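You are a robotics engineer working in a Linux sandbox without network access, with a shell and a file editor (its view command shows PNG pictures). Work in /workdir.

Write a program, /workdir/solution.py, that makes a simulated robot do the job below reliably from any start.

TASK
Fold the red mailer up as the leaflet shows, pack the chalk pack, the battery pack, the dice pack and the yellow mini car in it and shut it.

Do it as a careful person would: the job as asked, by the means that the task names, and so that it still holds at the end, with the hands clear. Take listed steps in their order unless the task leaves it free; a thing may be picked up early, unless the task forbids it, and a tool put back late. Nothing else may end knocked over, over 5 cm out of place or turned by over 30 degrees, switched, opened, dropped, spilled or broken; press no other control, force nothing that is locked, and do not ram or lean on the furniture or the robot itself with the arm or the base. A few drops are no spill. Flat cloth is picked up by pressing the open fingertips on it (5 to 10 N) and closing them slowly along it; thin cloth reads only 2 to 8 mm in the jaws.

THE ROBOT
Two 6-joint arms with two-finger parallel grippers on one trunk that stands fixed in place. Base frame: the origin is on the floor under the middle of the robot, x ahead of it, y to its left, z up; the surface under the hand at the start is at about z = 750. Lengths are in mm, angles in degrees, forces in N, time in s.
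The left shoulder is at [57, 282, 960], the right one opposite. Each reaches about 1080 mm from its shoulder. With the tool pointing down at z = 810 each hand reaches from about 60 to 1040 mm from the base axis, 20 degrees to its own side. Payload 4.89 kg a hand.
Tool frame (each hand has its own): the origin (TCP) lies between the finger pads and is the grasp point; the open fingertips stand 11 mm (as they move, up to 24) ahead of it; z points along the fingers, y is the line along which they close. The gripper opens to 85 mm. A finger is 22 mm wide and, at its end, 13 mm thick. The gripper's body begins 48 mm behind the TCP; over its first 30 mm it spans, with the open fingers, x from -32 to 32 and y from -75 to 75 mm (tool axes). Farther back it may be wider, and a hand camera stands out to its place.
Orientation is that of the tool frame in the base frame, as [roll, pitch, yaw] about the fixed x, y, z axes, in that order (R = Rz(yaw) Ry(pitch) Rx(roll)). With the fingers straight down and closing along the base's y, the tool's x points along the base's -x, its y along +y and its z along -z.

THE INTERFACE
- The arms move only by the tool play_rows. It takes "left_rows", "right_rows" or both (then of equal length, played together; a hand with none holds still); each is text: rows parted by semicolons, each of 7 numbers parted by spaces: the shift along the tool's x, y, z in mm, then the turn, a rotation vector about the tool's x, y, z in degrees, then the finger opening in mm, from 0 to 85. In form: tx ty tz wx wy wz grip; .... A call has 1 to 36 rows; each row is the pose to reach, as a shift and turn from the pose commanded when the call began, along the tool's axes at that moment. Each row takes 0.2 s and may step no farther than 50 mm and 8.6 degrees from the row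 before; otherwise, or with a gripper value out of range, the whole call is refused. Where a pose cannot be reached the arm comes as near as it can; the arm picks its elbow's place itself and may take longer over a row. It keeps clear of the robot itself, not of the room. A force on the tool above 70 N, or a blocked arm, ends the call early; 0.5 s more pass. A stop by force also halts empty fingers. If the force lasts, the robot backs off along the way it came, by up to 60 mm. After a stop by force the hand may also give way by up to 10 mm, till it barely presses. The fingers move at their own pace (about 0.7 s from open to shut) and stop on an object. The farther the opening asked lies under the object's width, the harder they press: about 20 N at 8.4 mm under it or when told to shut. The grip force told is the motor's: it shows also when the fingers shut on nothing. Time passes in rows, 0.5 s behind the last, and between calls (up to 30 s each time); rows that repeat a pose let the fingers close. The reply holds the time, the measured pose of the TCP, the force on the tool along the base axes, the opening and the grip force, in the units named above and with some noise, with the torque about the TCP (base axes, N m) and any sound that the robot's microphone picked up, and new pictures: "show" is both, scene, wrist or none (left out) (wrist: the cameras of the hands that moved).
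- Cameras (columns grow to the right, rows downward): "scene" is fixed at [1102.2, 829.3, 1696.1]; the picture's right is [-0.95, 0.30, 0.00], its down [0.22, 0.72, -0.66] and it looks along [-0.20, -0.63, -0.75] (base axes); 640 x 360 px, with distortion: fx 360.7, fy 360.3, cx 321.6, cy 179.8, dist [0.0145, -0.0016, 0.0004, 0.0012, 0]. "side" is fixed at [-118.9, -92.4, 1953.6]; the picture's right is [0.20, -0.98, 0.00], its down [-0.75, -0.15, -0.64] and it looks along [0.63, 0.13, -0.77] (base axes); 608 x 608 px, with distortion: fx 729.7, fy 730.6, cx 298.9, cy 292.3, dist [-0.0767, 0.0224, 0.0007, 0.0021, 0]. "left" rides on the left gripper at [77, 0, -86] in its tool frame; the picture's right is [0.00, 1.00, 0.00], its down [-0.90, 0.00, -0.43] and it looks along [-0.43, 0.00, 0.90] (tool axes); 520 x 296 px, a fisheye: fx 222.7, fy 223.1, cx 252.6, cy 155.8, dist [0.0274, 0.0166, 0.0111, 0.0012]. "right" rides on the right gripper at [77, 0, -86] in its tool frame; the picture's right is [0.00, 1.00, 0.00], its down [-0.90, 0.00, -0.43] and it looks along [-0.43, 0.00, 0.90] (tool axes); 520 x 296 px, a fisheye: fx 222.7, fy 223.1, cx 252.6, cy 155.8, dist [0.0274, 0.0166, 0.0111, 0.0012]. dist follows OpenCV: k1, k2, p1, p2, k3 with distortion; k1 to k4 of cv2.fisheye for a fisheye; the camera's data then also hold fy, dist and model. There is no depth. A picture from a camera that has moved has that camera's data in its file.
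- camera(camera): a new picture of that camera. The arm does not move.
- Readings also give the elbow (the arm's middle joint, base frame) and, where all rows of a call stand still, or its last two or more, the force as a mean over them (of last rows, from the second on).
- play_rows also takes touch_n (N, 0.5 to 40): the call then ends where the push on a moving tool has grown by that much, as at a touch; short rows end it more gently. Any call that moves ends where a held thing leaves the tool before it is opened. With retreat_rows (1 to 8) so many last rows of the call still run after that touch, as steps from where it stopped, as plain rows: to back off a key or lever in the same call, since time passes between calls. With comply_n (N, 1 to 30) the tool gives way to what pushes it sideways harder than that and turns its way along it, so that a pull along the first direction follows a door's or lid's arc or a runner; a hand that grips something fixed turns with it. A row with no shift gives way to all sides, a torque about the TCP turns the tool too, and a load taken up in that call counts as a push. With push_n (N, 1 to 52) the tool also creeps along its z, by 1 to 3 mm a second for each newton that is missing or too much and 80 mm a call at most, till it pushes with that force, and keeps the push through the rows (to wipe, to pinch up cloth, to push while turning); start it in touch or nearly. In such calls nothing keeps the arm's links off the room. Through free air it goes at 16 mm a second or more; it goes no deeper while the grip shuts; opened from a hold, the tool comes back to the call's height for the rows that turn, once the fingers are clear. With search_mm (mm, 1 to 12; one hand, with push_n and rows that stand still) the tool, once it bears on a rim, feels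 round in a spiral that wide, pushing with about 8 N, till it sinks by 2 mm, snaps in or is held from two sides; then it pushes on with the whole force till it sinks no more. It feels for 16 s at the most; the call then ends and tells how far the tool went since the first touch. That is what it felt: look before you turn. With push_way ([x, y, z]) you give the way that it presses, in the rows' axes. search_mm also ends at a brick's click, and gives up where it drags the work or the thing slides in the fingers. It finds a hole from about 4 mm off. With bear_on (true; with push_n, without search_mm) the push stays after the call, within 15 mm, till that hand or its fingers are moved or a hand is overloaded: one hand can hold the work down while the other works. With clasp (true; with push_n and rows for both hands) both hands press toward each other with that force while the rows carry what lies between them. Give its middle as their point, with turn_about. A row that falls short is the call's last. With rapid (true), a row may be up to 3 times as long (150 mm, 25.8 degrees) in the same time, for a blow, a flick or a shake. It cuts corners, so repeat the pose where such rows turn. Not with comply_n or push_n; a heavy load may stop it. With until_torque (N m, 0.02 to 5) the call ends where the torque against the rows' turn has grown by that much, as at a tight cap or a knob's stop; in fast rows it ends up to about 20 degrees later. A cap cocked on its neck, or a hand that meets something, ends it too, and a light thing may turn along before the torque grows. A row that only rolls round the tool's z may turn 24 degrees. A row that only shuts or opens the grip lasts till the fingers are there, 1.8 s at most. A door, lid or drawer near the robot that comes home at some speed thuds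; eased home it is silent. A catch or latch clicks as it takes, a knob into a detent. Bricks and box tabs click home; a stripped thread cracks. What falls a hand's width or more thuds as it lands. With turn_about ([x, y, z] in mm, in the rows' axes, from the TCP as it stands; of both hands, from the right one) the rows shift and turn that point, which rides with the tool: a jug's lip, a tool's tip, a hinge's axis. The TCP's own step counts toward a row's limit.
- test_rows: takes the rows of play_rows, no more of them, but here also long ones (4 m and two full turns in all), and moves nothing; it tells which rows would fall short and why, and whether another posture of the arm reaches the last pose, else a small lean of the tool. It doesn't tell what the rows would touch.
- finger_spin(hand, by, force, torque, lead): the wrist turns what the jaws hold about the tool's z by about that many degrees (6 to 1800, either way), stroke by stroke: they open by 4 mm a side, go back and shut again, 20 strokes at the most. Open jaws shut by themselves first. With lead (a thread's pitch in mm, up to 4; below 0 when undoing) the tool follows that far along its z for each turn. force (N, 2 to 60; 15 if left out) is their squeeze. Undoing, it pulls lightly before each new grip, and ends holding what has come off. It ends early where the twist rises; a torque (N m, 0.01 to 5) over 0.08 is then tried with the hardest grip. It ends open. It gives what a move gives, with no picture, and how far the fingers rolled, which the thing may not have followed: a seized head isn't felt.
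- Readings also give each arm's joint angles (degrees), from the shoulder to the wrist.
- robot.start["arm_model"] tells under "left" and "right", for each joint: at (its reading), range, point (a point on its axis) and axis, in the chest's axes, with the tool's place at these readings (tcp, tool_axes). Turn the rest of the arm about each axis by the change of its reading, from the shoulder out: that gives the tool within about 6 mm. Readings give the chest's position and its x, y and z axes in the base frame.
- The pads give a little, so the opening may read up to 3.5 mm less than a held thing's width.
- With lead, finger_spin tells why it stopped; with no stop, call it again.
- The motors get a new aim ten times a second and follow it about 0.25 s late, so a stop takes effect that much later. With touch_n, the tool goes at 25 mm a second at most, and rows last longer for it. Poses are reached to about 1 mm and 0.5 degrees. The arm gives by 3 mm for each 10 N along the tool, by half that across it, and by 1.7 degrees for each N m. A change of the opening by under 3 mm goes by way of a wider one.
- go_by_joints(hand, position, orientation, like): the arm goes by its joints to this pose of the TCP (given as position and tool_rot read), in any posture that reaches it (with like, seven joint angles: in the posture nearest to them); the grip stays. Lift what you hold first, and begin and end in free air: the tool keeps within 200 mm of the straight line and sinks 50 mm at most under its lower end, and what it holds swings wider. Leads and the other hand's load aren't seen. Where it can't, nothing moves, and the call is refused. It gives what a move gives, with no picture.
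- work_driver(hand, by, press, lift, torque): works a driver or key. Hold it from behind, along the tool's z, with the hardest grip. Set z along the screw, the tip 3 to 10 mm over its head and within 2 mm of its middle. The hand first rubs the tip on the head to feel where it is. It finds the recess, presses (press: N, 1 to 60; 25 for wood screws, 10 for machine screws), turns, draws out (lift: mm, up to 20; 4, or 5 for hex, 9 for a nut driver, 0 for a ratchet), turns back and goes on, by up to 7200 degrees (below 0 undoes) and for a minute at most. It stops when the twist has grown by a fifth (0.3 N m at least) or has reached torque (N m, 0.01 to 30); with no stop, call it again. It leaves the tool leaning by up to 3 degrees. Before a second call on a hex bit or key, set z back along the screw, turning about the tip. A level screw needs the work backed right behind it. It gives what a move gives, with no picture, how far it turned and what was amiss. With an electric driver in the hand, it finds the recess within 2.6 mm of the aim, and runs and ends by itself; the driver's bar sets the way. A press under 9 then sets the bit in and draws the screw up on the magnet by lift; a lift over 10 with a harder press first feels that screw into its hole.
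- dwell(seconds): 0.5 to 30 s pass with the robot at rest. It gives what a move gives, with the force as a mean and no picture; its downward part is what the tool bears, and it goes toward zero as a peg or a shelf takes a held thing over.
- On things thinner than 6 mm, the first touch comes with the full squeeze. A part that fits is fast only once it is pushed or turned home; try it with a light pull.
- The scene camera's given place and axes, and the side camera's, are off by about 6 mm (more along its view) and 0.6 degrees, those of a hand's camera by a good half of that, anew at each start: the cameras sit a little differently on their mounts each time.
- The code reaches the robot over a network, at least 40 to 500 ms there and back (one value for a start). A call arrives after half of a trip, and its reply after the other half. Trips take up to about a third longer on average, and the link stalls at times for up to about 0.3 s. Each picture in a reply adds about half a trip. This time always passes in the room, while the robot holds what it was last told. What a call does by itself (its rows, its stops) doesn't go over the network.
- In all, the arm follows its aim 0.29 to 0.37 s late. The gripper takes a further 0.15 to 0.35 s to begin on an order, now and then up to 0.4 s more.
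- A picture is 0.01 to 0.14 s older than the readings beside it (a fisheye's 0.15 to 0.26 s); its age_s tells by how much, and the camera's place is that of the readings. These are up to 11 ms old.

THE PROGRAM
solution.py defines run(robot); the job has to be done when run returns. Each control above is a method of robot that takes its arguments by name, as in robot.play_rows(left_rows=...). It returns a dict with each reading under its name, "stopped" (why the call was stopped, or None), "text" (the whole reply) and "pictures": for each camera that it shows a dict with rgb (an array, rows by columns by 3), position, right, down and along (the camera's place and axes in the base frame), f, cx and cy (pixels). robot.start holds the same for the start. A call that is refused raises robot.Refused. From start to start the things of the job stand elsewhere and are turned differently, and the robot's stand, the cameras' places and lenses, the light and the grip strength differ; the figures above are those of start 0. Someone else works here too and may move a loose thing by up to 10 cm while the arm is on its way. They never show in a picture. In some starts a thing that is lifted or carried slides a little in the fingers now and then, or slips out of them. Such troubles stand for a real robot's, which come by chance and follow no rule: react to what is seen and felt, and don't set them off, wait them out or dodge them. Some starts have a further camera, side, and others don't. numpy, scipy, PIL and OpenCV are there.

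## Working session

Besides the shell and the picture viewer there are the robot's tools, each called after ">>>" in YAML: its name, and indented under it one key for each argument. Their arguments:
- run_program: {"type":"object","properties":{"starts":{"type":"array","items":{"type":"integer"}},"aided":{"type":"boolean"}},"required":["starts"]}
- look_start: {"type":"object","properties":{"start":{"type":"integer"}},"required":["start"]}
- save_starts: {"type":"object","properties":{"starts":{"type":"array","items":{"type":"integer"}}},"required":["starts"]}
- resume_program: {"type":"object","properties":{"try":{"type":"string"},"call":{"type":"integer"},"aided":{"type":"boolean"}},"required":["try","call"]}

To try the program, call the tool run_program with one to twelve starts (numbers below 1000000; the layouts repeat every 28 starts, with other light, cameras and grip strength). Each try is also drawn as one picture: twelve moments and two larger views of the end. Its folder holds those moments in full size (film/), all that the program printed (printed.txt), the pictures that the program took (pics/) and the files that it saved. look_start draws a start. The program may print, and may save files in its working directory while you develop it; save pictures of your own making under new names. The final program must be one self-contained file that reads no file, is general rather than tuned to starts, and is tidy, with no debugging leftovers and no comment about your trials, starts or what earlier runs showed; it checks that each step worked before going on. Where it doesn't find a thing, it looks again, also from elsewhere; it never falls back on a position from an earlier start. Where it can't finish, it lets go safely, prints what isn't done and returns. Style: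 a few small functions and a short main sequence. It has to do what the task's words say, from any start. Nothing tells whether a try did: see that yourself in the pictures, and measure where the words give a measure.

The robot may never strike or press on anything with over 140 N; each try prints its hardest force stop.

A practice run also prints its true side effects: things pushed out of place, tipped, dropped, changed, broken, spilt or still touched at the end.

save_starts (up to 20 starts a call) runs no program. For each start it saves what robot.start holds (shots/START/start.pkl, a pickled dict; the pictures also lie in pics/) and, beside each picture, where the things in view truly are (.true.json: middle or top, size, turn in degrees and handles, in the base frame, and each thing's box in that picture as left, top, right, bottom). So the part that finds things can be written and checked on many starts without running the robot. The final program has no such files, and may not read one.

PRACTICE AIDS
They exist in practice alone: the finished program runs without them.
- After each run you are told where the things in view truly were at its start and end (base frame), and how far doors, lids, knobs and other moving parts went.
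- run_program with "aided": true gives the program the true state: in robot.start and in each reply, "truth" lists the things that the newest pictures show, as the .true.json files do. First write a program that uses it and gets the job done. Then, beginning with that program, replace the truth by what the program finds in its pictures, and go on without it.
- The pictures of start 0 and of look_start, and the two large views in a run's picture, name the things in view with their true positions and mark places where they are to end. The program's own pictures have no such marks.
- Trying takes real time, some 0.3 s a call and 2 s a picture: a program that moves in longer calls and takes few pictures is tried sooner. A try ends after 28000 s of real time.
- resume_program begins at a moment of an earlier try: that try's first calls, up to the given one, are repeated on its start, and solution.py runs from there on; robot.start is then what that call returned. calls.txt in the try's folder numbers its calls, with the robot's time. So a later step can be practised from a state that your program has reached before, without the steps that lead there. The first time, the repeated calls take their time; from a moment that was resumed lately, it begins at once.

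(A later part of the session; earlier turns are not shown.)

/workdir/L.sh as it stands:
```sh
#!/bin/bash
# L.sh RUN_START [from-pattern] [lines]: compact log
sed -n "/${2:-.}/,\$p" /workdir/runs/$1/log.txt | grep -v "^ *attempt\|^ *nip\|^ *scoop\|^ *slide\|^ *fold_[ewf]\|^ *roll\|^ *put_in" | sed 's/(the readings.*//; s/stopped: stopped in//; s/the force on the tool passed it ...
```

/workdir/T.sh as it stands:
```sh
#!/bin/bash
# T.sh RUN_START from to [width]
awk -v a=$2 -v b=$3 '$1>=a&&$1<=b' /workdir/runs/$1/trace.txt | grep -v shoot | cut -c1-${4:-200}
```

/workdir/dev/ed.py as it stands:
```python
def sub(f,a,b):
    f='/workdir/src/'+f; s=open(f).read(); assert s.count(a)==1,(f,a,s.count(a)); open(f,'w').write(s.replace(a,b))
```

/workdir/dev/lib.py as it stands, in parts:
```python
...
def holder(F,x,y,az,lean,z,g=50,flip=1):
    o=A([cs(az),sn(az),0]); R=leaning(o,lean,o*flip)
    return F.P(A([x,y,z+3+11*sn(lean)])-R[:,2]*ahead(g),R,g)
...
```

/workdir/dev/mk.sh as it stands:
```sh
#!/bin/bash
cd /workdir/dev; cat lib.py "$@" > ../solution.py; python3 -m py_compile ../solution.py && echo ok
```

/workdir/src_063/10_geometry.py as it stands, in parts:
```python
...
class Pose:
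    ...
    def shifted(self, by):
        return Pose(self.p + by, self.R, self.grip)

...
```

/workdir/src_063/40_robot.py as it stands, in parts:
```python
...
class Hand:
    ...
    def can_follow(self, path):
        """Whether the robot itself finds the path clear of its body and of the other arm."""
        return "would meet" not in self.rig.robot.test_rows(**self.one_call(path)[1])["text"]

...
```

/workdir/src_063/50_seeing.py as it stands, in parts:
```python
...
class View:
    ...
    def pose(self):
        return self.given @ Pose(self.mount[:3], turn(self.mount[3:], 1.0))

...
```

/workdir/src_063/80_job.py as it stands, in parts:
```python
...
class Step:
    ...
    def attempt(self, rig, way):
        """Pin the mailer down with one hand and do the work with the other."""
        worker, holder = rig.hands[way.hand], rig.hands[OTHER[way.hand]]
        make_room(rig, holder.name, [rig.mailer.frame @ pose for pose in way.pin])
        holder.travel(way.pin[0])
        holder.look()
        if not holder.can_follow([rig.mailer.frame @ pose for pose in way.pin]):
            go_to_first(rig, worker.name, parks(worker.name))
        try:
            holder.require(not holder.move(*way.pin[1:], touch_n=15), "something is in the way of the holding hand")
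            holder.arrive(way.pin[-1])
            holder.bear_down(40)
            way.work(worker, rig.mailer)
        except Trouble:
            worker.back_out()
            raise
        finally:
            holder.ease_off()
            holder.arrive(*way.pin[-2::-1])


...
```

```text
truly, at the end (base frame, mm): red mailer middle [666.0, 108.0, 751.0], turned -71.0 degrees; chalk pack middle [650.0, 166.0, 761.0], turned 19.0 degrees; red mailer inside top [670.0, 110.0, 753.0], turned -71.0 degrees; battery pack middle [661.0, 136.0, 761.0], turned 19.0 degrees; dice pack middle [669.0, 112.0, 762.0], turned 19.0 degrees; yellow mini car middle [686.0, 75.0, 763.0], turned 19.0 degrees; red mailer left wall top middle [632.0, 203.0, 810.0], turned to 92.9 degrees (shut 90.0, open 0.0); red mailer right wall top middle [699.0, 14.0, 810.0], turned to 92.1 degrees (shut 90.0, open 0.0); red mailer left front ear middle [602.0, 192.0, 780.0], turned to 89.5 degrees (shut 90.0, open 0.0); red mailer left lid wing middle [636.0, 193.0, 787.0], turned to 96.1 degrees (shut 90.0, open 0.0); red mailer left outer wall middle [631.0, 206.0, 781.0], turned to 89.5 degrees (shut 90.0, open 0.0); red mailer left inner wall middle [634.0, 199.0, 781.0], turned to 86.4 degrees (shut 90.0, open 0.0); red mailer lid middle [666.0, 108.0, 808.0], turned to 91.2 degrees (shut 90.0, open 0.0); red mailer right front ear middle [669.0, 3.0, 780.0], turned to 89.5 degrees (shut 90.0, open 0.0); red mailer right lid wing middle [696.0, 24.0, 787.0], turned to 95.4 degrees (shut 90.0, open 0.0); red mailer front wall middle [612.0, 89.0, 781.0], turned to 89.0 degrees (shut 90.0, open 0.0)
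truly, parts that move: red mailer right front ear turns from 90 (shut) to 0 (open) degrees: -0 at the start, -68.7 to 152.8 on the way, 89.5 at the end; red mailer front wall turns from 90 (shut) to 0 (open) degrees: 0 at the start, 0 to 157.9 on the way, 89 at the end; red mailer right outer wall turns from 90 (shut) to 0 (open) degrees: -0 at the start, -0.1 to 90.4 on the way, 89.5 at the end; red mailer right wall top turns from 90 (shut) to 0 (open) degrees: 0 at the start, -0.3 to 98.4 on the way, 92.1 at the end; red mailer right inner wall turns from 90 (shut) to 0 (open) degrees: 0 at the start, -0.3 to 109.1 on the way, 87.2 at the end; red mailer left front ear turns from 90 (shut) to 0 (open) degrees: -0 at the start, -68.7 to 152.4 on the way, 89.5 at the end; red mailer right lid wing turns from 90 (shut) to 0 (open) degrees: 0 at the start, 0 to 159.6 on the way, 95.4 at the end; red mailer right back ear turns from 90 (shut) to 0 (open) degrees: 0 at the start, -41.1 to 146.9 on the way, 89.5 at the end
fold the back wall: the right hand fell short
The mailer is folded, packed and shut.

start 139: the program ran to its end; ended at 1516 s after 763 calls; force stops 0; side effects: none; picture: runs/063_start139/film.png
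truly, at the start (base frame, mm): red mailer middle [769.0, 239.0, 751.0], turned -146.0 degrees; chalk pack middle [554.0, -166.0, 767.0], turned -8.0 degrees; red mailer inside top [771.0, 236.0, 753.0], turned -146.0 degrees; battery pack middle [560.0, -96.0, 767.0], turned -2.0 degrees; dice pack middle [567.0, -26.0, 768.0], turned 4.0 degrees; yellow mini car middle [548.0, -235.0, 769.0], turned -11.0 degrees; red mailer right front ear middle [618.0, 240.0, 751.0], turned to -0.0 degrees (shut 90.0, open 0.0); red mailer right inner wall middle [604.0, 129.0, 751.0], turned to 0.0 degrees (shut 90.0, open 0.0); red mailer right wall top middle [631.0, 147.0, 751.0], turned to 0.0 degrees (shut 90.0, open 0.0); red mailer right outer wall middle [659.0, 165.0, 751.0], turned to -0.0 degrees (shut 90.0, open 0.0); red mailer front wall middle [721.0, 310.0, 751.0], turned to 0.0 degrees (shut 90.0, open 0.0); red mailer right back ear middle [713.0, 99.0, 751.0], turned to 0.0 degrees (shut 90.0, open 0.0); goods board middle [557.0, -131.0, 754.0], turned -5.0 degrees; red mailer back wall middle [817.0, 167.0, 751.0], turned to -0.0 degrees (shut 90.0, open 0.0); red mailer right lid wing middle [770.0, 33.0, 751.0], turned to 0.0 degrees (shut 90.0, open 0.0); red mailer left front ear middle [826.0, 379.0, 751.0], turned to -0.0 degrees (shut 90.0, open 0.0)
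truly, at the end (base frame, mm): red mailer middle [657.0, 152.0, 751.0], turned -79.0 degrees; chalk pack middle [649.0, 210.0, 761.0], turned 11.0 degrees; red mailer inside top [661.0, 153.0, 753.0], turned -79.0 degrees; battery pack middle [655.0, 178.0, 761.0], turned 11.0 degrees; dice pack middle [661.0, 153.0, 762.0], turned 11.0 degrees; yellow mini car middle [670.0, 113.0, 763.0], turned 10.0 degrees; red mailer left wall top middle [638.0, 250.0, 810.0], turned to 91.1 degrees (shut 90.0, open 0.0); red mailer right wall top middle [676.0, 53.0, 810.0], turned to 93.0 degrees (shut 90.0, open 0.0); red mailer right front ear middle [644.0, 47.0, 780.0], turned to 89.5 degrees (shut 90.0, open 0.0); red mailer left front ear middle [607.0, 244.0, 780.0], turned to 89.5 degrees (shut 90.0, open 0.0); red mailer right lid wing middle [675.0, 62.0, 786.0], turned to 91.4 degrees (shut 90.0, open 0.0); red mailer left lid wing middle [640.0, 241.0, 787.0], turned to 93.4 degrees (shut 90.0, open 0.0); red mailer lid middle [657.0, 152.0, 808.0], turned to 91.4 degrees (shut 90.0, open 0.0); red mailer right outer wall middle [676.0, 50.0, 781.0], turned to 89.5 degrees (shut 90.0, open 0.0); red mailer left outer wall middle [637.0, 254.0, 781.0], turned to 89.5 degrees (shut 90.0, open 0.0); red mailer right inner wall middle [675.0, 57.0, 781.0], turned to 86.3 degrees (shut 90.0, open 0.0)
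truly, parts that move: red mailer right front ear turns from 90 (shut) to 0 (open) degrees: -0 at the start, -60.6 to 153.3 on the way, 89.5 at the end; red mailer right inner wall turns from 90 (shut) to 0 (open) degrees: 0 at the start, -0.1 to 109.2 on the way, 86.3 at the end; red mailer right wall top turns from 90 (shut) to 0 (open) degrees: 0 at the start, -0.1 to 98.5 on the way, 93 at the end; red mailer right outer wall turns from 90 (shut) to 0 (open) degrees: -0 at the start, -0.1 to 90.4 on the way, 89.5 at the end; red mailer front wall turns from 90 (shut) to 0 (open) degrees: 0 at the start, 0 to 155.4 on the way, 89.3 at the end; red mailer right back ear turns from 90 (shut) to 0 (open) degrees: 0 at the start, -68.9 to 147 on the way, 89.5 at the end; red mailer back wall turns from 90 (shut) to 0 (open) degrees: -0 at the start, -0 to 158 on the way, 91 at the end; red mailer right lid wing turns from 90 (shut) to 0 (open) degrees: 0 at the start, 0 to 163.6 on the way, 91.4 at the end
The mailer is folded, packed and shut.
```

```bash
cd /workdir; cat /tmp/endstate.py; python /tmp/endstate.py 063; for s in 170 123; do echo == $s; ./L.sh 063_start$s "" 300 170 | grep -v "move_mailer #\|snap\|veto" | sed -n '/RIGHT EARS/,$p' | grep -A7 -B1 "TROUBLE" | head -70; done
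```

```text
import pickle,sys,glob
for d in sorted(glob.glob('runs/%s_start*'%sys.argv[1])):
    R=pickle.load(open(d+'/looks.pkl','rb')); T=R[-1]['truth']
    bad=[(k[11:],round(v['now'])) for k,v in T.items() if 'now' in v and abs(v['now']-90)>5 and not('wing' in k and 90<v['now']<101)]
    print(d,len([k for k,v in T.items() if 'now' in v]),bad)
runs/063_start112 16 []
runs/063_start123 16 []
runs/063_start131 16 []
runs/063_start133 16 []
runs/063_start134 16 []
runs/063_start135 16 []
runs/063_start139 16 []
runs/063_start142 16 []
runs/063_start154 16 []
runs/063_start170 16 []
runs/063_start182 16 []
runs/063_start210 16 [('left wall top', 84)]
== 170
FOLD THE RIGHT EARS way 3 right c246 t686
  TROUBLE an ear has caught c276
 survey #34 c282 [344. 574. -81.] .82 rfe=88 rbe=88 fw=83 bw=94 ERR [-0.9 -3.6 -0.3] TRUE fw=82 bw=94 rfe=89 rbe=5
MOVE c282 t774
  to [344.1 554.4 -61.3]
 survey #36 c298 [340. 554. -61.] .84 rfe=89 rbe=4 fw=87 bw=88 ERR [-0. -4.1 0.5] TRUE fw=88 bw=89 rfe=89 rbe=4
FOLD THE RIGHT EARS way 1 right c298 t835
 survey #40 c334 [339. 555. -62.] .94 rfe=86 rbe=88 fw=81 bw=86 ERR [-1. -4.4 0.4] TRUE fw=82 bw=86 rfe=91 rbe=83
MOVE c334 t922
--
FOLD THE LEFT LID WING way 0 left c554 t1482
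  TROUBLE the right hand fell short c577
 survey #66 c585 [ 359. 354. -101.] .91 llw=96 l=-20 ERR [ 0. -3.5 0.3] TRUE l=-19 llw=97
MOVE c585 t1588
  to [459.  433.5 -70.7]
 survey #68 c603 [457. 433. -71.] .89 ERR [ 0.3 -2.1 0.4] TRUE 
CREASE THE TUCK FLAP way 4 left c603 t1662
 fold_tuck #70 c617 [454. 436. -71.] .73 l=-20 tf=-4 ERR [-2.9 1.5 0.3] TRUE l=-18
 survey #71 c633 [455. 432. -71.] .84 tf=60 l=-18 ERR [-1.6 -2.3 0.3] TRUE l=-18 tf=58
--
  search #75 chalk pack [411. 144.] in box [ 257. -137.] ERR [-1.3 -0.9] -0
  TROUBLE the chalk pack has slipped out c658
 survey #78 c664 [456. 431. -71.] .84 ERR [-1.1 -2.9 0.4] TRUE 
  search #79 chalk pack [441. 283.] in box [135. -64.] ERR [ 2.7 15.7] 24
MOVE c666 t1795
  to [535.9 531.1 -70.6]
 survey #81 c682 [535. 531. -71.] .91 ERR [ 0.8 -2.7 0.5] TRUE 
  search #83 chalk pack [435. 269.] in box [ 214. -181.] ERR [-2.6  2.3] 6
PACK THE CHALK PACK way 1 left c687 t1872
== 123
FOLD THE LEFT LID WING way 0 left c542 t1385
  TROUBLE the right hand fell short c566
 survey #60 c575 [366. 374. -92.] .91 llw=98 l=-21 ERR [-0.3 -0.4 -0.2] TRUE l=-21 llw=98
MOVE c575 t1488
  to [465.7 373.6 -82.2]
 survey #62 c594 [466. 374. -82.] .91 ERR [ 0.8 -0.1 -0.3] TRUE 
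CREASE THE TUCK FLAP way 4 left c594 t1558
 fold_tuck #64 c608 [466. 374. -82.] .92 l=-23 tf=4 ERR [ 0.8 -0.8 -0.2] TRUE l=-21
 survey #65 c624 [466. 374. -82.] .89 tf=56 l=-19 ERR [ 0.7 0.2 -0.3] TRUE l=-21 tf=59
--
  search #73 chalk pack [452. 176.] in box [ 161. -134.] ERR [-0.   1.4] -0
  TROUBLE the chalk pack has slipped out c674
 survey #76 c681 [388. 375. -32.] .88 ERR [ 0.4 0.4 -0.3] TRUE 
  search #78 chalk pack [453. 176.] in box [ 161. -134.] ERR [0.5 0.8] -0
PACK THE CHALK PACK way 0 right c686 t1777
  search #79 chalk pack [452. 176.] in box [ 161. -134.] ERR [0.4 0.9] -0
  search #80 chalk pack [452. 175.] in box [ 161. -135.] ERR [0.3 0.2] 0
  TROUBLE the chalk pack has slipped out c707
 survey #83 c714 [389. 376. -32.] .87 ERR [ 0.6 0.2 -0.3] TRUE 
  search #84 chalk pack [402. 283.] in box [ 61. -72.] ERR [ 5.8 15.5] 4
MOVE c716 t1831
  TROUBLE the fingers do not get round the front wall
 survey #86 c730 [390. 379. -32.] .81 ERR [0.2 1.2 0.4] TRUE 
  search #87 chalk pack [392. 267.] in box [ 60. -95.] ERR [-1.  4.] -2
PACK THE CHALK PACK way 0 right c732 t1891
  search #88 chalk pack [392. 267.] in box [ 60. -95.] ERR [-1.1  4. ] -2
  search #89 chalk pack [392. 263.] in box [ 62. -98.] ERR [-1.3  0.1] -0
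 survey #92 c764 [391. 379. -31.] .87 ERR [0.6 0.3 0.5] TRUE 
  search #93 chalk pack [345. 422.] in box [-61.  13.] ERR [ 1.3 10.3] 2
--
  search #97 battery pack [382. 181.] in box [  96. -173.] ERR [0.  0.5] -1
  TROUBLE the battery pack has slipped out c793
   heard: thud
 survey #100 c800 [391. 380. -31.] .89 ERR [0.7 0.6 0.6] TRUE 
  search #101 battery pack [385. 247.] in box [  65. -116.] ERR [ 1.4 10.2] -1
PACK THE BATTERY PACK way 0 right c802 t2023
  search #102 battery pack [385. 247.] in box [  65. -116.] ERR [ 1.4 10.2] -1
  search #103 battery pack [384. 239.] in box [  68. -124.] ERR [-0.1  1.8] -1
   heard: thud
```

```bash
cd /workdir; grep -H "leant\|70 N\|thud" runs/063_*/trace.txt | sed -E 's/runs.063_//; s/\/trace.txt//' | cut -c1-250; echo; grep -H "TROUBLE" -B1 runs/063_start{142,135,154}/log.txt | cut -c10-200 | head -50
```

```text
start123:787 1997 put_in:1637 L [-164.5 -242.3 336.3] F[-0.1 -1.1 0.5] g85.0 *R [ 2.2 -33.8 114.3] F[0.2 0.4 0.1] g0.0 heard: thud | stopped in row 8 (right hand): the held thing left the tool; the commanded pose is now the measured one
start142:56 123 nip:1379 *L [-78.1 -68.1 8.7] F[-0.4 0.2 3.9] g85.8 R [19.9 15.4 10.4] F[2.2 0.3 3.6] g0.1 stopped in row 3 (right hand): the force on the tool passed its limit at 70 N (the readings are from after the stop); the commanded pose is now
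start154:175 410 nip:1379 *L [-76.2 -68.5 8.8] F[ 0.5 -0.6 1.7] g84.9 R [19.2 11.4 10.5] F[-1.4 -2.1 8.4] g12.4 stopped in row 5 (right hand): the force on the tool passed its limit at 70 N (the readings are from after the stop); the commanded pose i
start182:183 312 nip:1379 *L [-79. -66.5 9.1] F[ 0.1 -0.4 -0.3] g85.5 R [20.6 15.6 10.5] F[2.6 1. 4.7] g0.0 stopped in row 3 (right hand): the force on the tool passed its limit at 70 N (the readings are from after the stop); the commanded pose is no

start142/log.txt- nip #9 c50 [325. 570. -87.] sh0.91 1s ERR [0.3 0.6 0.3] TRUE 
start142/log.txt:  TROUBLE the left arm was stopped: stopped in row 3 (right hand): the force on the tool passed its limit at 70 N (the readings are from after the stop); the commanded pose i

start142/log.txt-MOVE c117 t244
start142/log.txt:  TROUBLE there is no room for it

start142/log.txt- fold_wing #63 c560 [364. 355. -82.] sh0.78 1s ERR [ 0.7 -0.9 -0. ] TRUE 
start142/log.txt:  TROUBLE the right hand fell short c568

start142/log.txt-  search #79 battery pack [473. 176.] in box [ 191. -148.] ERR [1.5 0.4] 0
start142/log.txt:  TROUBLE the left hand fell short c678

start135/log.txt- fold_back #16 c115 [660. 269. -70.] sh0.76 3s bw=19 l=10 ERR [-0.7 1.2 -0.1] TRUE bw=17 l=12
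start135/log.txt:  TROUBLE the right hand fell short c122

start154/log.txt- drag #9 c50 [332. 453. -81.] sh0.97 2s ERR [-0.1 -0.5 -0.4] TRUE 
start154/log.txt:  TROUBLE the mailer has moved

start154/log.txt- drag #13 c82 [337. 477. -81.] sh0.98 1s ERR [-0.3 0.4 0. ] TRUE 
start154/log.txt:  TROUBLE the mailer has moved

start154/log.txt- nip #24 c170 [423. 518. -82.] sh0.90 1s ERR [-0.7 -0. -0.3] TRUE 
start154/log.txt:  TROUBLE the left arm was stopped: stopped in row 5 (right hand): the force on the tool passed its limit at 70 N (the readings are from after the stop); the commanded pose i

start154/log.txt-MOVE c227 t528
start154/log.txt:  TROUBLE there is no room for it

start154/log.txt-MOVE c233 t552
start154/log.txt:  TROUBLE there is no room for it

start154/log.txt- attempt #43 c354 [447. 414. -24.] sh0.94 1s ERR [0.2 0.4 0.2] TRUE 
start154/log.txt:  TROUBLE the left arm was stopped: stopped in row 1 (left hand): the arm was blocked (hand on something outside); the commanded pose is now the measured one c361

start154/log.txt- attempt #45 c373 [447. 414. -24.] sh0.94 1s ERR [-0.7 0.1 0.3] TRUE 
start154/log.txt:  TROUBLE the left hand fell short c378

start154/log.txt- attempt #47 c389 [447. 414. -24.] sh0.95 1s ERR [-0.6 0.1 0.3] TRUE 
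start154/log.txt:  TROUBLE the left hand fell short c394

start154/log.txt- fold_wing #84 c765 [ 317. 293. -104.] sh0.80 1s ERR [-0.3 -0.6 -0.3] TRUE 
start154/log.txt:  TROUBLE the right hand fell short c774
```

```bash
cd /workdir; ./T.sh 063_start154 348 396 250 | grep -v go_to_first; ./L.sh 063_start154 "" 300 140 | grep -v "move_mailer #\|snap\|search" | sed -n '/FOLD THE BACK/,/RIGHT EARS/p'; for s in 182 210 142 170; do grep "FOLD THE FRONT" -B1 -A3 runs/063_start$s/log.txt | cut -c1-120; done; ./T.sh 063_start135 115 123 250; ./T.sh 063_start142 670 679 250
```

```text
350 906 attempt:1732 *L [ 72.1 18.2 140.6] F[ 0.3 -0.1 0.1] g0.0 R [ 26.5 -145.5 326.4] F[-0.8 0.1 1. ] g85.1 
355 917 attempt:1737 *L [70.1 20.8 12.7] F[ 0.2 -0.2 0.2] g0.0 R [ 26.2 -145.3 326.4] F[-0.2 0.2 -0.1] g85.1 
356 919 attempt:1738 *L [70.2 20.7 12.7] F[-0.3 -0.1 -0.9] g0.0 R [ 26.3 -145.2 326.4] F[-0.3 -0.3 -0.7] g85.1 
357 920 bear_down:528 *L [70.1 20.5 10.9] F[-0.1 -0.1 1.1] g0.0 R [ 26.3 -145.2 326.4] F[-0.1 0.5 -0.5] g85.1 left hand out of reach, approached as far as the arm can: row 1 (row 1: the arm would meet the robot's body; short by 0.0 mm and 0.0 degrees
358 921 bear_down:529 *L [70.2 20.6 8.8] F[-0.1 -0.1 3.5] g0.0 R [ 26.3 -145.4 326.4] F[-0. 0.1 0.2] g85.1 left hand out of reach, approached as far as the arm can: row 1 (row 1: the arm would meet the robot's body; short by 0.0 mm and 0.0 degrees) |
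359 922 attempt:1745 *L [69.1 22.6 26.5] F[-0.7 0. -0.1] g0.0 R [ 26.3 -145.2 326.4] F[0.3 0.1 0.2] g85.1 
360 924 attempt:1746 *L [ 73.3 17. 140.6] F[-0.4 -0.4 -0.4] g0.0 R [ 26.2 -145.2 326.3] F[-0.3 -0.3 0.2] g85.1 
361 925 attempt:1746 *L [ 70.1 18.7 142.6] F[-0.3 -0. 0.2] g0.0 R [ 26.3 -145.1 326.4] F[-0.5 -0. 0.4] g85.1 
369 948 attempt:1732 *L [ 72.4 17.7 140.7] F[ 0.3 -0.3 0.8] g0.3 R [ 27.3 -144.8 325.4] F[-0.8 -0. 0.2] g85.1 
374 959 attempt:1737 *L [68.4 20.6 13.7] F[ 0.1 -0.7 0.5] g0.3 R [ 27.5 -144.8 325.4] F[ 0.3 -0.5 -0.2] g85.1 
375 961 attempt:1738 *L [68.4 20.6 13.8] F[0.2 0.6 1. ] g0.3 R [ 27.5 -144.8 325.4] F[ 0.2 0.8 -0.6] g85.1 
376 962 bear_down:528 *L [68.6 20.7 7.9] F[-1.9 -0.9 6.9] g0.3 R [ 27.4 -145. 325.5] F[ 0.1 1.2 -0.3] g85.1 left hand out of reach, approached as far as the arm can: row 2 (row 2: the arm would meet the robot's body; short by 0.0 mm and 0.0 degrees)
377 964 attempt:1745 *L [67.4 20.3 15.6] F[ 0.2 -0.4 -0.1] g0.3 R [ 27.6 -144.8 325.4] F[-0.5 -0.1 -1. ] g85.1 
378 965 attempt:1746 *L [ 72.4 17.1 142. ] F[-0.5 -0.6 0.3] g0.3 R [ 27.5 -144.7 325.4] F[ 0.1 -0.3 0.7] g85.1 
385 986 attempt:1732 *L [ 70.9 20.1 139.9] F[0.4 0.1 0.2] g0.0 R [ 28.1 -145.5 325.4] F[-0.4 0.5 0.1] g85.1 
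390 998 attempt:1737 *L [71.4 20.3 13.5] F[ 0.4 0.3 -0.2] g0.0 R [ 28.1 -145.5 325.4] F[ 0.2 -0.5 -0.3] g85.1 
391 1000 attempt:1738 *L [71.1 20.3 12.9] F[-1.1 -0.6 -0.5] g0.0 R [ 28.1 -145.5 325.4] F[-0.1 0.7 0. ] g85.1 
392 1001 bear_down:528 *L [71.2 20.3 7.8] F[-1.8 0.4 8.3] g0.0 R [ 27.9 -145.5 325.5] F[ 0.5 -0.4 0. ] g85.1 left hand out of reach, approached as far as the arm can: row 2 (row 2: the arm would meet the robot's body; short by 0.0 mm and 0.0 degrees)
393 1002 attempt:1745 *L [70.1 20.3 14.7] F[ 0.1 0.8 -0.2] g0.0 R [ 28.1 -145.3 325.4] F[-0.7 0.3 -0.3] g85.1 
394 1004 attempt:1746 *L [ 72.1 15.7 142.4] F[-0.1 0.6 1.2] g0.0 R [ 27.9 -145.4 325.4] F[ 0.1 0.1 -1. ] g85.1 
FOLD THE BACK WALL way 28 left c298 t760
 fold_back #41 c334 [447. 416. -24.] .78 bw=18 l=12 ERR [-1. -0.3 -0.1] TRUE bw=18 l=12
 survey #42 c349 [447. 415. -24.] .94 bw=94 l=-18 rbe=-46 lbe=-45 ERR [0.3 0.6 0.1] TRUE bw=94 l=-18 lbe=-42
FOLD THE FRONT WALL way 15 right c349 t893
  TROUBLE the left arm was  row 1 (left hand): the arm was blocked (hand on something outside); the commanded pose is now the measured one c
 survey #44 c368 [447. 414. -24.] .94 fw=46 ERR [-0.6 0. 0.3] TRUE fw=46
FOLD THE FRONT WALL way 15 right c368 t937
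  TROUBLE the left hand fell short c378
 survey #46 c384 [448. 414. -24.] .94 fw=46 ERR [-0.5 -0. 0.3] TRUE fw=46
FOLD THE FRONT WALL way 15 right c384 t976
  TROUBLE the left hand fell short c394
 survey #48 c400 [448. 414. -24.] .94 fw=46 ERR [-0.5 -0.1 0.3] TRUE fw=46
MOVE c400 t1014
  to [347.5 433.9  86.3]
 survey #50 c425 [347. 434. 86.] .77 fw=45 ERR [ 0.1 -0.6 0.1] TRUE fw=46 bw=84
FOLD THE FRONT WALL way 0 left c425 t1110
 survey #53 c455 [347. 434. 86.] .79 fw=95 rfe=-39 lfe=-41 ERR [0.7 1. 0.1] TRUE fw=95 bw=84 rfe=-41 lfe=-41
MOVE c455 t1220
  to [406.7 594.  -73.9]
 survey #55 c476 [407. 594. -74.] .95 ERR [ 0.4 -0.8 0.1] TRUE bw=83 lbe=-37
FOLD THE RIGHT EARS way 3 right c476 t1310
 survey #46 c353 [441. 425. -18.] sh0.93 4s bw=93 l=-17 rbe=-45 lbe=-45 ERR [-0.1 1.5 0.2] TRUE bw=94 l=-18 lbe=-42
FOLD THE FRONT WALL way 15 right c353 t696
 attempt #47 c358 [441. 425. -18.] sh0.91 1s ERR [-0.2 1. 0.3] TRUE 
  veto left c358
 fold_front #48 c369 [441. 425. -18.] sh0.85 1s ERR [-0.3 0.6 0.3] TRUE 
 survey #49 c369 [430. 402. -24.] sh0.95 3s bw=93 l=-17 rbe=-44 lbe=-45 ERR [1.1 2. 0.2] TRUE bw=94 l=-17 lbe=-42
FOLD THE FRONT WALL way 15 right c369 t730
 attempt #50 c375 [430. 401. -24.] sh0.90 1s ERR [0.9 1.4 0.3] TRUE 
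 fold_front #51 c384 [429. 401. -24.] sh0.84 0s ERR [0.2 1. 0.3] TRUE 
  veto left c391
 survey #29 c241 [454. 430. -21.] sh0.95 4s bw=93 l=-15 rbe=-43 lbe=-43 ERR [ 0.8 1.6 -0.7] TRUE bw=94 l=-16 lbe=-41
FOLD THE FRONT WALL way 15 right c241 t553
 attempt #30 c247 [454. 429. -21.] sh0.92 1s ERR [ 0.6 1.2 -0.7] TRUE 
  veto left c247
 fold_front #31 c259 [453. 429. -21.] sh0.88 1s ERR [-0.8 1. -0.6] TRUE 
 survey #25 c198 [465. 421. -18.] sh0.88 3s bw=93 l=-17 rbe=-45 lbe=-45 ERR [-1.8 -2.4 -0.1] TRUE bw=94 l=-17 lbe=-43
FOLD THE FRONT WALL way 15 right c198 t518
 attempt #26 c203 [465. 420. -18.] sh0.85 1s ERR [-1.9 -2.9 -0. ] TRUE 
  veto left c203
 fold_front #27 c215 [466. 419. -18.] sh0.80 1s ERR [-1. -4.2 -0.4] TRUE 
116 254 fold_back:1433 *L [-117. 251. 23.5] F[0.4 0.1 0.4] g0.0 R [-57.5 -29.4 9.8] F[ 2.3 -4.9 41.2] g0.0 
117 258 fold_back:1435 *L [-67.6 68.2 40.2] F[-0.4 4.9 1.8] g0.0 R [-57.6 -29.4 9.7] F[ 2.2 -2. 41. ] g0.0 
118 261 fold_back:1436 *L [-67. 29.3 22. ] F[-4.1 13.1 29. ] g0.0 R [-57.5 -29.5 9.8] F[ 1.4 -0.2 39.4] g0.0 
119 282 fold_back:1437 L [-66.4 25.3 15.4] F[-2.1 6.5 18.5] g0.0 R [-57.7 -29.9 9.9] F[ 1.1 -2.8 39.9] g0.0 
120 285 fold_back:1438 *L [-67.1 162. 110.5] F[ 0.6 0.6 -0.4] g0.0 R [-57.6 -29.9 9.9] F[ 2.5 -0.6 40. ] g0.0 
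121 286 attempt:1745 L [-66.4 162.5 110.3] F[ 0.8 -0.7 -0.6] g0.0 *R [-56. -33.3 13.3] F[ 0.1 -0.1 -0.5] g0.0 
122 288 attempt:1746 L [-66.5 162.6 110.2] F[-0.5 0.4 -0.1] g0.0 *R [-57.6 -31.5 84.3] F[ 0.3 -0.7 -0.4] g0.0 right hand out of reach, approached as far as the arm can: row 2 (row 2: the arm would meet the other arm; short by 16.0 mm and 0.0 degrees)
123 297 go_to_first:1082 *L [-131.4 -125.9 396.5] F[-0.3 -0.1 -0.2] g84.9 R [-57.8 -31.4 84.6] F[-0.4 0.6 -0.2] g0.0 
670 1594 take:1610 *L [ 191.3 -148.4 8.8] F[-0. -0.7 1. ] g51.1 R [ 213.9 -206.2 336. ] F[0.4 0. 0.1] g85.6 
671 1597 take:1614 *L [ 190.8 -148.3 12.4] F[ 0.4 -1. 0.6] g30.9 R [ 213.7 -206.2 336. ] F[-0.1 0.9 -0.2] g85.6 
672 1598 attempt:1823 *L [ 189.9 -148.3 64.1] F[-0.3 -0.2 -0.4] g30.9 R [ 213.7 -206.2 336. ] F[ 0.8 -0.3 -0.8] g85.6 left hand out of reach, approached as far as the arm can: row 2 (row 2: the arm would meet the other arm; short by 12.0 mm and 0.0 d
673 1601 go_to_first:1082 L [ 190. -148.3 64. ] F[-0.2 -0.4 -0.5] g30.9 *R [ 280.7 -279.3 404.1] F[ 0.5 0.7 -0.2] g85.6 
674 1602 put_back:1624 *L [ 190.1 -148.7 124.5] F[ 0.8 0.6 -0.3] g30.9 R [ 280.6 -279.3 404.1] F[-0.9 -0.6 0.7] g85.6 
675 1605 put_back:1625 *L [ 191.4 -148.2 73.1] F[ 0. 0. -1.] g30.9 R [ 280.7 -279.2 404.1] F[ 0.6 -1. -0.5] g85.6 
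676 1609 put_back:1626 *L [ 190.9 -148.6 12.8] F[ 0.9 -0.2 1.3] g30.9 R [ 280.7 -279.2 404.1] F[-0.4 -0. 0.4] g85.6 
677 1611 put_back:1627 *L [ 191. -148.6 14.4] F[-1.1 0.6 -0.7] g45.0 R [ 280.7 -279.2 404.1] F[ 0.2 0.7 -0.6] g85.6 
678 1614 back_out:551 *L [ 190.9 -148. 170.8] F[ 0.5 0.4 -0.7] g45.0 R [ 280.7 -279.2 404.1] F[ 0.1 -0.5 -0.2] g85.6 
679 1618 go_to_first:1082 *L [-60.8 -51. 360.1] F[ 0.2 -0.9 0. ] g84.7 R [ 280.6 -279.2 404.1] F[-0.4 -0.5 0.2] g85.6 
```

```bash
cd /workdir; cat > /tmp/e.py <<'E'
import sys; sys.path.insert(0,'/workdir/dev')
from ed import sub
sub('80_job.py','''        if not holder.can_follow([rig.mailer.frame @ pose for pose in way.pin]):''','''        if not holder.can_follow([rig.mailer.frame @ pose.shifted(-Z * 25) for pose in way.pin]):''')
E
python /tmp/e.py; cd src; cat 50_seeing.py
```

```text
# ---------------------------------------------------------------- pictures

class View:
    """One picture: how it maps to space, where it is red and where the robot or the leaflet hides things."""

    sights, casts = {}, {}

    def __init__(self, rig, camera, picture):
        self.camera, self.lens, self.mount = camera, picture, rig.mounts[camera]
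        self.given = Pose(picture["position"], np.c_[picture["right"], picture["down"], picture["along"]])
        rgb = cv2.GaussianBlur(picture["rgb"].astype(np.float32), (0, 0), .6) + 2
        self.rgb = rgb / white_of(rgb, self.casts.setdefault(camera, white_of(rgb, 1, 1.5)), 1.2)
        r, g, b = self.rgb.transpose(2, 0, 1)
        self.redness = r - (g + b) / 2
        red = (r > 1.5 * g) & (r > 1.5 * b) & (g < 1.35 * b)
        red &= ndimage.binary_erosion(red) | (self.redness > .55 * ndimage.maximum_filter(self.redness, 3))
        self.hidden, near_robot = self.robot_masks(rig)
        dark = (self.rgb.max(2) < np.where(near_robot, .45, .15)) & ~red
        self.card = np.where(red, 1, np.where(self.hidden | ndimage.binary_dilation(dark), 0, -1)).astype(np.float32)
        if rig.room:
            self.mask_leaflet(rig.room.leaflet)

    @property
    def pose(self):
        return self.given @ Pose(self.mount[:3], turn(self.mount[3:], 1.0))

    def project(self, points):
        x, y, z = np.moveaxis(self.pose.inverse().apply(points), -1, 0)
        k = self.lens["dist"]
        if self.lens["model"] == "fisheye":
            radius = np.hypot(x, y) + 1e-9
            angle = np.arctan2(radius, z)
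            scale = angle * np.polyval([*k[::-1], 1], angle * angle) / radius
            u, v = x * scale, y * scale
        else:
            x, y = np.clip(np.array([x, y]) / np.maximum(z, 1), -2, 2)
            square = x * x + y * y
            scale = np.polyval([k[4], k[1], k[0], 1], square) + 2 * (k[2] * y + k[3] * x)
            u, v = x * scale + k[3] * square, y * scale + k[2] * square
        return np.stack([self.lens["f"] * u + self.lens["cx"], self.lens["fy"] * v + self.lens["cy"]], -1)

    def rays(self, pixels=None):
        """The direction in which these pixels look, or all; none beyond the picture."""
        if self.camera not in self.sights:
            lens, (rows, columns) = self.lens, np.indices(self.rgb.shape[:2])
            flat = np.stack([(columns - lens["cx"]) / lens["f"], (rows - lens["cy"]) / lens["fy"]], -1)
            undistort = cv2.fisheye.undistortPoints if lens["model"] == "fisheye" else cv2.undistortPoints
            flat = undistort(flat.reshape(-1, 1, 2), np.eye(3), np.array(lens["dist"], float)).reshape(flat.shape)
            self.sights[self.camera] = unit(np.dstack([flat, np.ones(rows.shape)])).transpose(2, 0, 1).astype(np.float32)
        parts = [part if pixels is None else read_off(part, pixels) for part in self.sights[self.camera]]
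        return np.stack(parts, -1) @ self.pose.R.T.astype(np.float32)

    def robot_masks(self, rig):
        """Where the picture shows the arms, and where it might."""
        def cover(balls, radii):
            balls = (balls - self.pose.p).astype(np.float32)
            mask = (rays @ balls.T > np.sqrt(np.maximum(0, dot(balls, balls) - radii ** 2))).any(-1)
            return cv2.resize(mask.astype(np.uint8), self.rgb.shape[1::-1], interpolation=cv2.INTER_NEAREST) > 0

        rays, sure, maybe = self.rays()[::2, ::2], False, False
        for name, hand in rig.hands.items():
            balls = posture(name, [hand.measured().opened(min(hand.opening, 85))]).balls[0, 0]
            if name == self.camera:
                sure, maybe = sure | cover(balls[TOOL][:4], TOOL_RADII[:4]), maybe | cover(balls[TOOL][:6], TOOL_RADII[:6] + 25)
            else:
                sure, maybe = sure | cover(balls, RADII + 6), maybe | cover(balls, RADII + 35)
            sure |= cover(SHOULDER[name] - np.outer((0, 70, 140), Z), np.full(3, 80))
        return sure, maybe

    def mask_leaflet(self, leaflet):
        x, y = pierce(leaflet_sheet(leaflet), self.pose.p, self.rays())
        self.card[(abs(x) < SHEET[0] / 2 + 8) & (abs(y) < SHEET[1] / 2 + 8)] = 0

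    def sample(self, image, points):
        """What a map of this picture holds where it shows the points."""
        return read_off(image, self.project(points))


def white_of(rgb, cast, spread):
    """The colour of the lighter ones among those pixels that are about grey, given the camera's colour cast."""
    pixels = rgb[::4, ::4].reshape(-1, 3)
    grey = pixels[(pixels / cast).max(1) < spread * (pixels / cast).min(1)]
    return np.median(grey[grey.sum(1) >= np.median(grey.sum(1))], 0)


def read_off(image, pixels):
    return ndimage.map_coordinates(image, np.moveaxis(pixels[..., ::-1], -1, 0), order=1)


def pierce(plane, eye, rays):
    """Where rays from the eye meet the xy plane of a pose, in its axes; far out where they miss it."""
    eye, rays = plane.inverse().apply(eye), rays @ plane.R
    reach = -eye[2] / np.where(rays[..., 2] * eye[2] < 0, rays[..., 2], -1e-9 * eye[2])
    return eye[0] + reach * rays[..., 0], eye[1] + reach * rays[..., 1]


def best_place(score, around, span, step):
    """The place (x, y, yaw) that scores best and its score: first on a grid, then on finer ones."""
    span, step = vec(*span), vec(*step)
    for _ in range(3):
        offsets = [np.arange(-(half // stride), half // stride + 1) * stride for half, stride in zip(span, step)]
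        places = around + np.array(list(itertools.product(*offsets)))
        scores = in_batches(score, places, 1000)
        around, span, step = places[scores.argmax()], np.minimum(span, step * 1.01), step / 3
    return around, scores.max()


def contrast(view, image, inner, outer, limit):
    """A score for places: by how much a map is higher at the inner points of a thing than at the outer ones."""
    def score(places):
        inside, outside = (view.sample(image, placed(points, places)) for points in (inner, outer))
        return np.clip(np.where(inside * outside == 0, 0, inside - outside), -limit, limit).mean(-1) / limit
    return score


def rim_pairs(size, gaps):
    """Points just inside and just outside the rim of a rectangle."""
    rim, out = rim_of(rectangle(size), 40)
    return (np.vstack([rim + s * gap * out for gap in gaps]) for s in (-1, 1))


# ---------------------------------------------------------------- finding the room

CELL = 5.0
PLAN = np.stack(np.meshgrid(np.arange(0, 1400, CELL), np.arange(-1000, 1200, CELL), TABLE), -1)[:, :, 0]


def find_blank(view):
    """The place of the flat blank: the largest red patch on the plane of the table, within the arms' reach."""
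    patches, count = ndimage.label((view.sample(view.card, PLAN) > 0) & (norm(PLAN[..., :2] - (100, 0)) < 1000))
    if not count:
        raise Trouble("nothing red is in view")
    middle = PLAN[patches == np.bincount(patches.ravel())[1:].argmax() + 1].mean(0)
    place, score = best_place(overlap([view], Mailer()), vec(*middle[:2], 0), (120, 120, 180), (15, 15, 9))
    if score < .6:
        raise Trouble("no flat blank is in view")
    return place


def edge_map(views):
    """For each cell of the table's plane, the edge that the views show there, as the square of its normal."""
    edges, count = 0, 1
    for view in views:
        pixels = view.project(PLAN)
        plain = ndimage.binary_erosion(read_off(view.card, pixels) < -.99)
        for channel in np.log(view.rgb).transpose(2, 0, 1):
            down, across = np.gradient(read_off(channel, pixels))
            slope = across + 1j * down
            edges = edges + plain * slope ** 2 / (abs(slope) ** 2 + .04 ** 2)
        count = count + plain
    return edges / count


def find_table(views, blank):
    """The place of the table's front edge: a long straight edge before the blank, with another a table's depth behind."""
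    edges, line = edge_map(views), np.arange(-600, 600, 12)[:, None] * X

    def place(guesses):
        return np.c_[blank[:2] - guesses[:, :1] * heading(guesses[:, 2] + 90)[:, :2], guesses[:, 2]]

    def score(guesses):
        points = placed(np.vstack([line, line + DEPTH * Y]), place(guesses))
        found = read_off(edges, (points - PLAN[0, 0])[..., :2] / CELL).mean(-1)
        return -(found * np.exp(-2j * np.radians(guesses[:, 2]))).real

    facing = atan(blank[1], blank[0]) - 90
    return place(best_place(score, vec(DEPTH / 2, 0, facing), (DEPTH / 2 - 30, 0, 90), (6, 1, 1))[0][None])[0]


def in_all(scores):
    return lambda places: sum(score(places) for score in scores)


def on_the_table(table, what, scores, swing, step):
    """The place on the table that scores best."""
    def place(guesses):
        return np.c_[placed(at_height(guesses[:, :2], 0), table[None])[0, :, :2], guesses[:, 2] + table[2]]

    guess, best = best_place(lambda guesses: in_all(scores)(place(guesses)), vec(0, DEPTH / 2, 0),
                             (800, DEPTH / 2 - 40, swing), (24, 24, step))
    if best < .3:
        raise Trouble(f"the {what} is not in view")
    return place(guess[None])[0]


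def leaflet_score(view, blank):
    """A score for places of the leaflet, whose paper is warmer in colour than wall and table."""
    warm = np.clip(np.log(view.rgb[..., 0] / view.rgb[..., 2]), -.1, .2) + 1
    warm[shows(view, Mailer(blank), view.rays()) | view.hidden | (view.rgb.max(2) < .15)] = 0
    return contrast(view, warm, *(LEANING_SHEET.apply(points) for points in rim_pairs(SHEET, (6, 22))), .1)


def board_score(view):
    r, g, b = view.rgb.transpose(2, 0, 1)
    wood = np.where(view.hidden | (view.card > 0), 0, 1 + (g > 1.2 * b) * (r > g) * 1.0)
    return contrast(view, wood, *(points + BOARD[2] * Z for points in rim_pairs(BOARD, (6, 20))), 1)


def find_room(views, blank):
    table = find_table(views, blank)
    leaflet = on_the_table(table, "leaflet", [leaflet_score(view, blank) for view in views], 35, 7)
    for view in views:
        view.mask_leaflet(leaflet)
    return Room(table, leaflet, on_the_table(table, "board", [board_score(view) for view in views], 90, 12))


# ---------------------------------------------------------------- measuring the mailer

Outline = namedtuple("Outline", "points panels errors slopes due")


def overlap(views, mailer):
    """A score for places: how much of the mailer would lie where the pictures are red."""
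    points = mailer.points(COARSE)
    return lambda places: np.mean([view.sample(view.card, placed(points, places)).mean(-1) for view in views], 0)


def faces_toward(view, mailer):
    """The pose of that face of each panel which the camera sees."""
    frame, eye = mailer.frame, view.pose.p
    poses = {name: frame @ pose for name, pose in folded(mailer.angles).items()}
    return {name: pose.backed(-CARD * ((eye - pose.p) @ pose.R[:, 2] > 0)) for name, pose in poses.items()}


def shows(view, mailer, rays, names=PANELS):
    """Which of the rays meet one of these panels."""
    met, eye, faces = np.zeros(rays.shape[:-1], bool), view.pose.p, faces_toward(view, mailer)
    for name in names:
        spots = np.stack([*pierce(faces[name], eye, rays), np.ones(met.shape)], -1)
        met |= (spots @ BOUNDS[name].T).max(-1) < 0
    return met


def outline_errors(view, mailer, reach):
    """Points of the mailer's outline that the view shows, each with its panel and how far off the seen edge is.

    Also gives, for each point, by how much a shift of it would lessen that error.  Errors are in
    multiples of what is usual.
    """
    faces = faces_toward(view, mailer)
    points = np.vstack([faces[name].apply(RIMS[name][0]) for name in PANELS])
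    outward = np.vstack([RIMS[name][1] @ faces[name].R.T for name in PANELS])
    panel = np.repeat(np.arange(len(PANELS)), [len(RIMS[name][0]) for name in PANELS])
    normals = np.array([face.R[:, 2] for face in faces.values()])[panel]
    pixels = view.project(points)
    slopes = np.stack([view.project(points + axis) - pixels for axis in (X, Y, Z)], 1)
    across = unit(dot(slopes.swapaxes(1, 2), np.cross(normals, outward)[:, None])[:, ::-1] * (1, -1) + 1e-9)
    slopes = dot(slopes, across[:, None])
    sense = np.sign(dot(slopes, outward))[:, None]
    across, slopes = across * sense, slopes * sense

    def beside(offsets):
        return pixels[:, None] + across[:, None] * offsets[..., None]

    probes = beside(np.maximum(1, norm(slopes))[:, None] * vec(-1.5, 1.5, 4))
    rays = view.rays(probes)
    outlined = (shows(view, mailer, rays) == (True, False, False)).all(1) & (norm(rays).min(1) > .9)
    offsets = np.arange(-reach, reach + .1, .5)
    red = read_off(view.card, beside(offsets)) > .5
    ends = np.where(red[:, :-1] & ~red[:, 1:], abs(offsets[:-1]), np.inf)
    around = offsets[ends.argmin(1), None] + np.linspace(-2.5, 2.5, 11)
    card, redness = read_off(view.card, beside(around)), read_off(view.redness, beside(around))
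    good = outlined & np.isfinite(ends.min(1)) & (card[:, :2].min(1) > .9) & (card[:, -2:].max(1) < -.9)
    share = (redness - redness[:, -1:]) / np.maximum(redness[:, :1] - redness[:, -1:], .02)
    errors = around[:, 0] + .5 * share.clip(0, 1.1).sum(1) - .25
    usual = np.hypot(.6, .7 * norm(slopes))
    due = outlined & (abs(read_off(view.card, beside(vec(-2, 2)))).min(1) > .9)
    return Outline(points[good], panel[good], (errors / usual)[good], (slopes / usual[:, None])[good], (due | good).sum())


def linearised(view, mailer, reach):
    """Outline errors, and how they change with the place, the creases and the mounts of the cameras."""
    points, panel, errors, slopes, _ = outline_errors(view, mailer, reach)
    frame, poses, camera = mailer.frame, folded(mailer.angles), view.pose

    def turning(axis, pivot):
        return dot(slopes, np.cross(np.radians(axis), points - pivot))

    columns = [slopes[:, 0], slopes[:, 1], turning(Z, frame.p)]
    for name in CREASES:
        pose, moved = frame @ poses[name], np.isin(panel, [list(PANELS).index(far) for far in carried_by(name)])
        columns.append(moved * turning(pose.R @ np.cross(PANELS[name].out, Z), pose.apply(PANELS[name].hinge + Z * CARD / 2)))
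    mount = np.array([*(-slopes @ axis for axis in camera.R.T), *(-turning(axis, camera.p) for axis in camera.R.T)])
    columns += [column * (name == view.camera) for name in CAMERAS for column in mount]
    return errors, np.array(columns).T


def fit_outline(views, mailer, doubt, mounts=None, reaches=(8, 5, 3, 3)):
    """Move the mailer till its outline lies on the pictures' red edges.

    The doubt says how far each crease may be off.  Mounts that are given are set right in the same go.
    """
    mount_doubt = np.hstack([vec(6, 6, 9, .6, .6, .6) * (1 if name == "scene" else .55) for name in CAMERAS])
    spread = np.r_[40, 40, 15, [doubt[name] for name in CREASES], mount_doubt * (1 if mounts else 1e-4)]
    gone = np.zeros(len(spread))
    for reach in reaches:
        errors, slopes = (np.concatenate(parts) for parts in zip(*(linearised(view, mailer, reach) for view in views)))
        step, weights = 0 * gone, np.ones(len(errors))
        for scale in (4, 2, 1, 1, 1):
            weighted = slopes.T * weights / 4
            step = np.linalg.solve(weighted @ slopes + np.diag(spread ** -2.), weighted @ errors - gone / spread ** 2)
            weights = 1 / (1 + ((errors - slopes @ step) / scale) ** 2) ** 2
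        gone += step
        mailer.place = mailer.place + step[:3]
        mailer.angles = {name: mailer.angles[name] + change for name, change in zip(CREASES, step[3:])}
        for name, change in zip(CAMERAS if mounts else (), step[-18:].reshape(3, 6)):
            mounts[name] += change


def agreement(views, mailer):
    """The share of the mailer's outline that the pictures bear out."""
    outlines = [outline_errors(view, mailer, 4) for view in views]
    return sum((abs(outline.errors) < 2).sum() for outline in outlines) / (10 + sum(outline.due for outline in outlines))


def scan_crease(views, mailer, name):
    """The angle of a crease at which its panels best explain the red that the rest leaves unexplained."""
    moving, poses, now = carried_by(name), folded(mailer.angles), mailer.angles[name]
    crease = mailer.frame @ poses[name] @ Pose(PANELS[name].hinge + Z * CARD / 2, np.eye(3))
    relative = {far: crease.inverse() @ mailer.frame @ poses[far] for far in moving}
    angles = np.r_[now, np.arange(0 if PANELS[name].parent == "base" else -72, 125, 6)]
    spins = (crease.R @ turn(np.cross(PANELS[name].out, Z), angles - now)).swapaxes(1, 2)
    points = crease.p + np.vstack([relative[far].apply(FINE[far]) for far in moving]) @ spins
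    normals = np.vstack([np.tile(relative[far].R[:, 2], (len(FINE[far]), 1)) for far in moving]) @ spins
    area = 0
    for view in views:
        rays = unit(points - view.pose.p)
        bare = ~shows(view, mailer, rays, [other for other in PANELS if other not in moving])
        area = area + 64 * (view.sample(view.card, points) * bare * abs(dot(rays, normals))).sum(1)
    return angles[np.argmax(area - 250 * (angles != now) - 4 * abs(angles - now))]


def misfit(views, mailer):
    """The area that is red in the pictures but not in the model, or the other way round."""
    middle, area = mailer.frame.apply(vec(0, 60, 30)), 0
    for view in views:
        rays, card = view.rays()[::3, ::3], view.card[::3, ::3]
        near = (card != 0) & (norm(np.cross(rays, middle - view.pose.p)) < 450)
        wrong = shows(view, mailer, rays[near]) != (card[near] > 0)
        area += wrong.sum() * (3 * norm(middle - view.pose.p) / view.lens["f"]) ** 2
    return area


def measure_mailer(views, guesses, loose):
    """The mailer as the pictures show it, and how well they agree with it.

    Earlier guesses and simpler readings of the pictures are kept unless a later one fits clearly better.
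    """
    def fitted(guess, scan):
        mailer = guess.bent({})
        doubt = {name: 10 if name in loose else 3 if abs(angle) > 3 else .5 for name, angle in guess.angles.items()}
        for _ in range(2 if scan else 0):
            for name in loose:
                mailer.angles[name] = scan_crease(views, mailer, name)
        fit_outline(views, mailer, doubt)
        return mailer

    def searched(span, step):
        return (Mailer(best_place(overlap(views, guess), guess.place, span, step)[0], guess.angles) for guess in guesses)

    def readings(starts):
        for guess in starts:
            plain = fitted(guess, False)
            yield plain
            if loose:
                yield fitted(guess, True)
            if loose and apart(plain.place, guess.place) > 6:
                yield fitted(Mailer(plain.place, guess.angles), True)

    best, least, share = None, np.inf, 0
    for starts in (guesses, searched((140, 140, 40), (20, 20, 10)), searched((280, 280, 180), (35, 35, 15))):
        for mailer in readings(starts):
            area = misfit(views, mailer)
            if area < least - 700:
                best, least, share = mailer, area, agreement(views, mailer)
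        if share > .55:
            break
    return best, share


# ---------------------------------------------------------------- finding the goods

Good = namedtuple("Good", "name size hues saturation set_down shove_to")
GOODS = (Good("chalk pack", (74, 33, 17), (95, 155), .15, -30, -61),
         Good("battery pack", (54, 31, 17), (250, 305), .17, 0, -28),
         Good("dice pack", (68, 20, 19), (208, 242), .26, 20, -2),
         Good("yellow mini car", (68, 29, 21), (39, 64), .57, 40, None))


def spot_good(view, room, good):
    """Where this view shows a good on the table or the board, with x along it, or None."""
    def on_level(pixels, floor):
        level = Pose(Z * (TABLE + floor + .65 * good.size[2]), np.eye(3))
        return np.stack([*pierce(level, view.pose.p, view.rays(pixels)), np.full(len(pixels), TABLE)], -1)

    hue, saturation, value = cv2.cvtColor(view.rgb.astype(np.float32), cv2.COLOR_RGB2HSV).transpose(2, 0, 1)
    coloured = (good.hues[0] < hue) & (hue < good.hues[1]) & (saturation > good.saturation) & (value > .2)
    scale = view.lens["f"] / max(view.pose.p[2] - TABLE, 120)
    specks, _ = ndimage.label(coloured & ~view.hidden, np.ones((3, 3)))
    coloured = (specks > 0) & (np.bincount(specks.ravel())[specks] > 30 * scale ** 2)
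    patches, _ = ndimage.label(ndimage.binary_dilation(coloured, iterations=int(2 + 9 * scale)))
    best = (.3, None)
    for label, box in enumerate(ndimage.find_objects(patches), 1):
        pixels = (np.argwhere(coloured[box] & (patches[box] == label)) + (box[0].start, box[1].start))[:, ::-1] * 1.0
        middle = on_level(pixels.mean(0)[None], BOARD[2])
        if len(pixels) < 10 or not -12 < on_table(*room.table).inverse().apply(middle[0])[1] < DEPTH:
            continue
        on_board = block(on_table(*room.board), BOARD).distance(middle)[0] < 0
        centre, sides, angle = cv2.minAreaRect(on_level(pixels, BOARD[2] * on_board)[:, :2].astype(np.float32))
        ratios = np.sort(sides)[::-1] / good.size[:2] + 1e-6
        likeness = np.prod(np.minimum(ratios, 1 / ratios))
        if likeness > best[0]:
            best = (likeness, on_table(*centre, angle + 90 * (sides[1] > sides[0])))
    return best[1]
```

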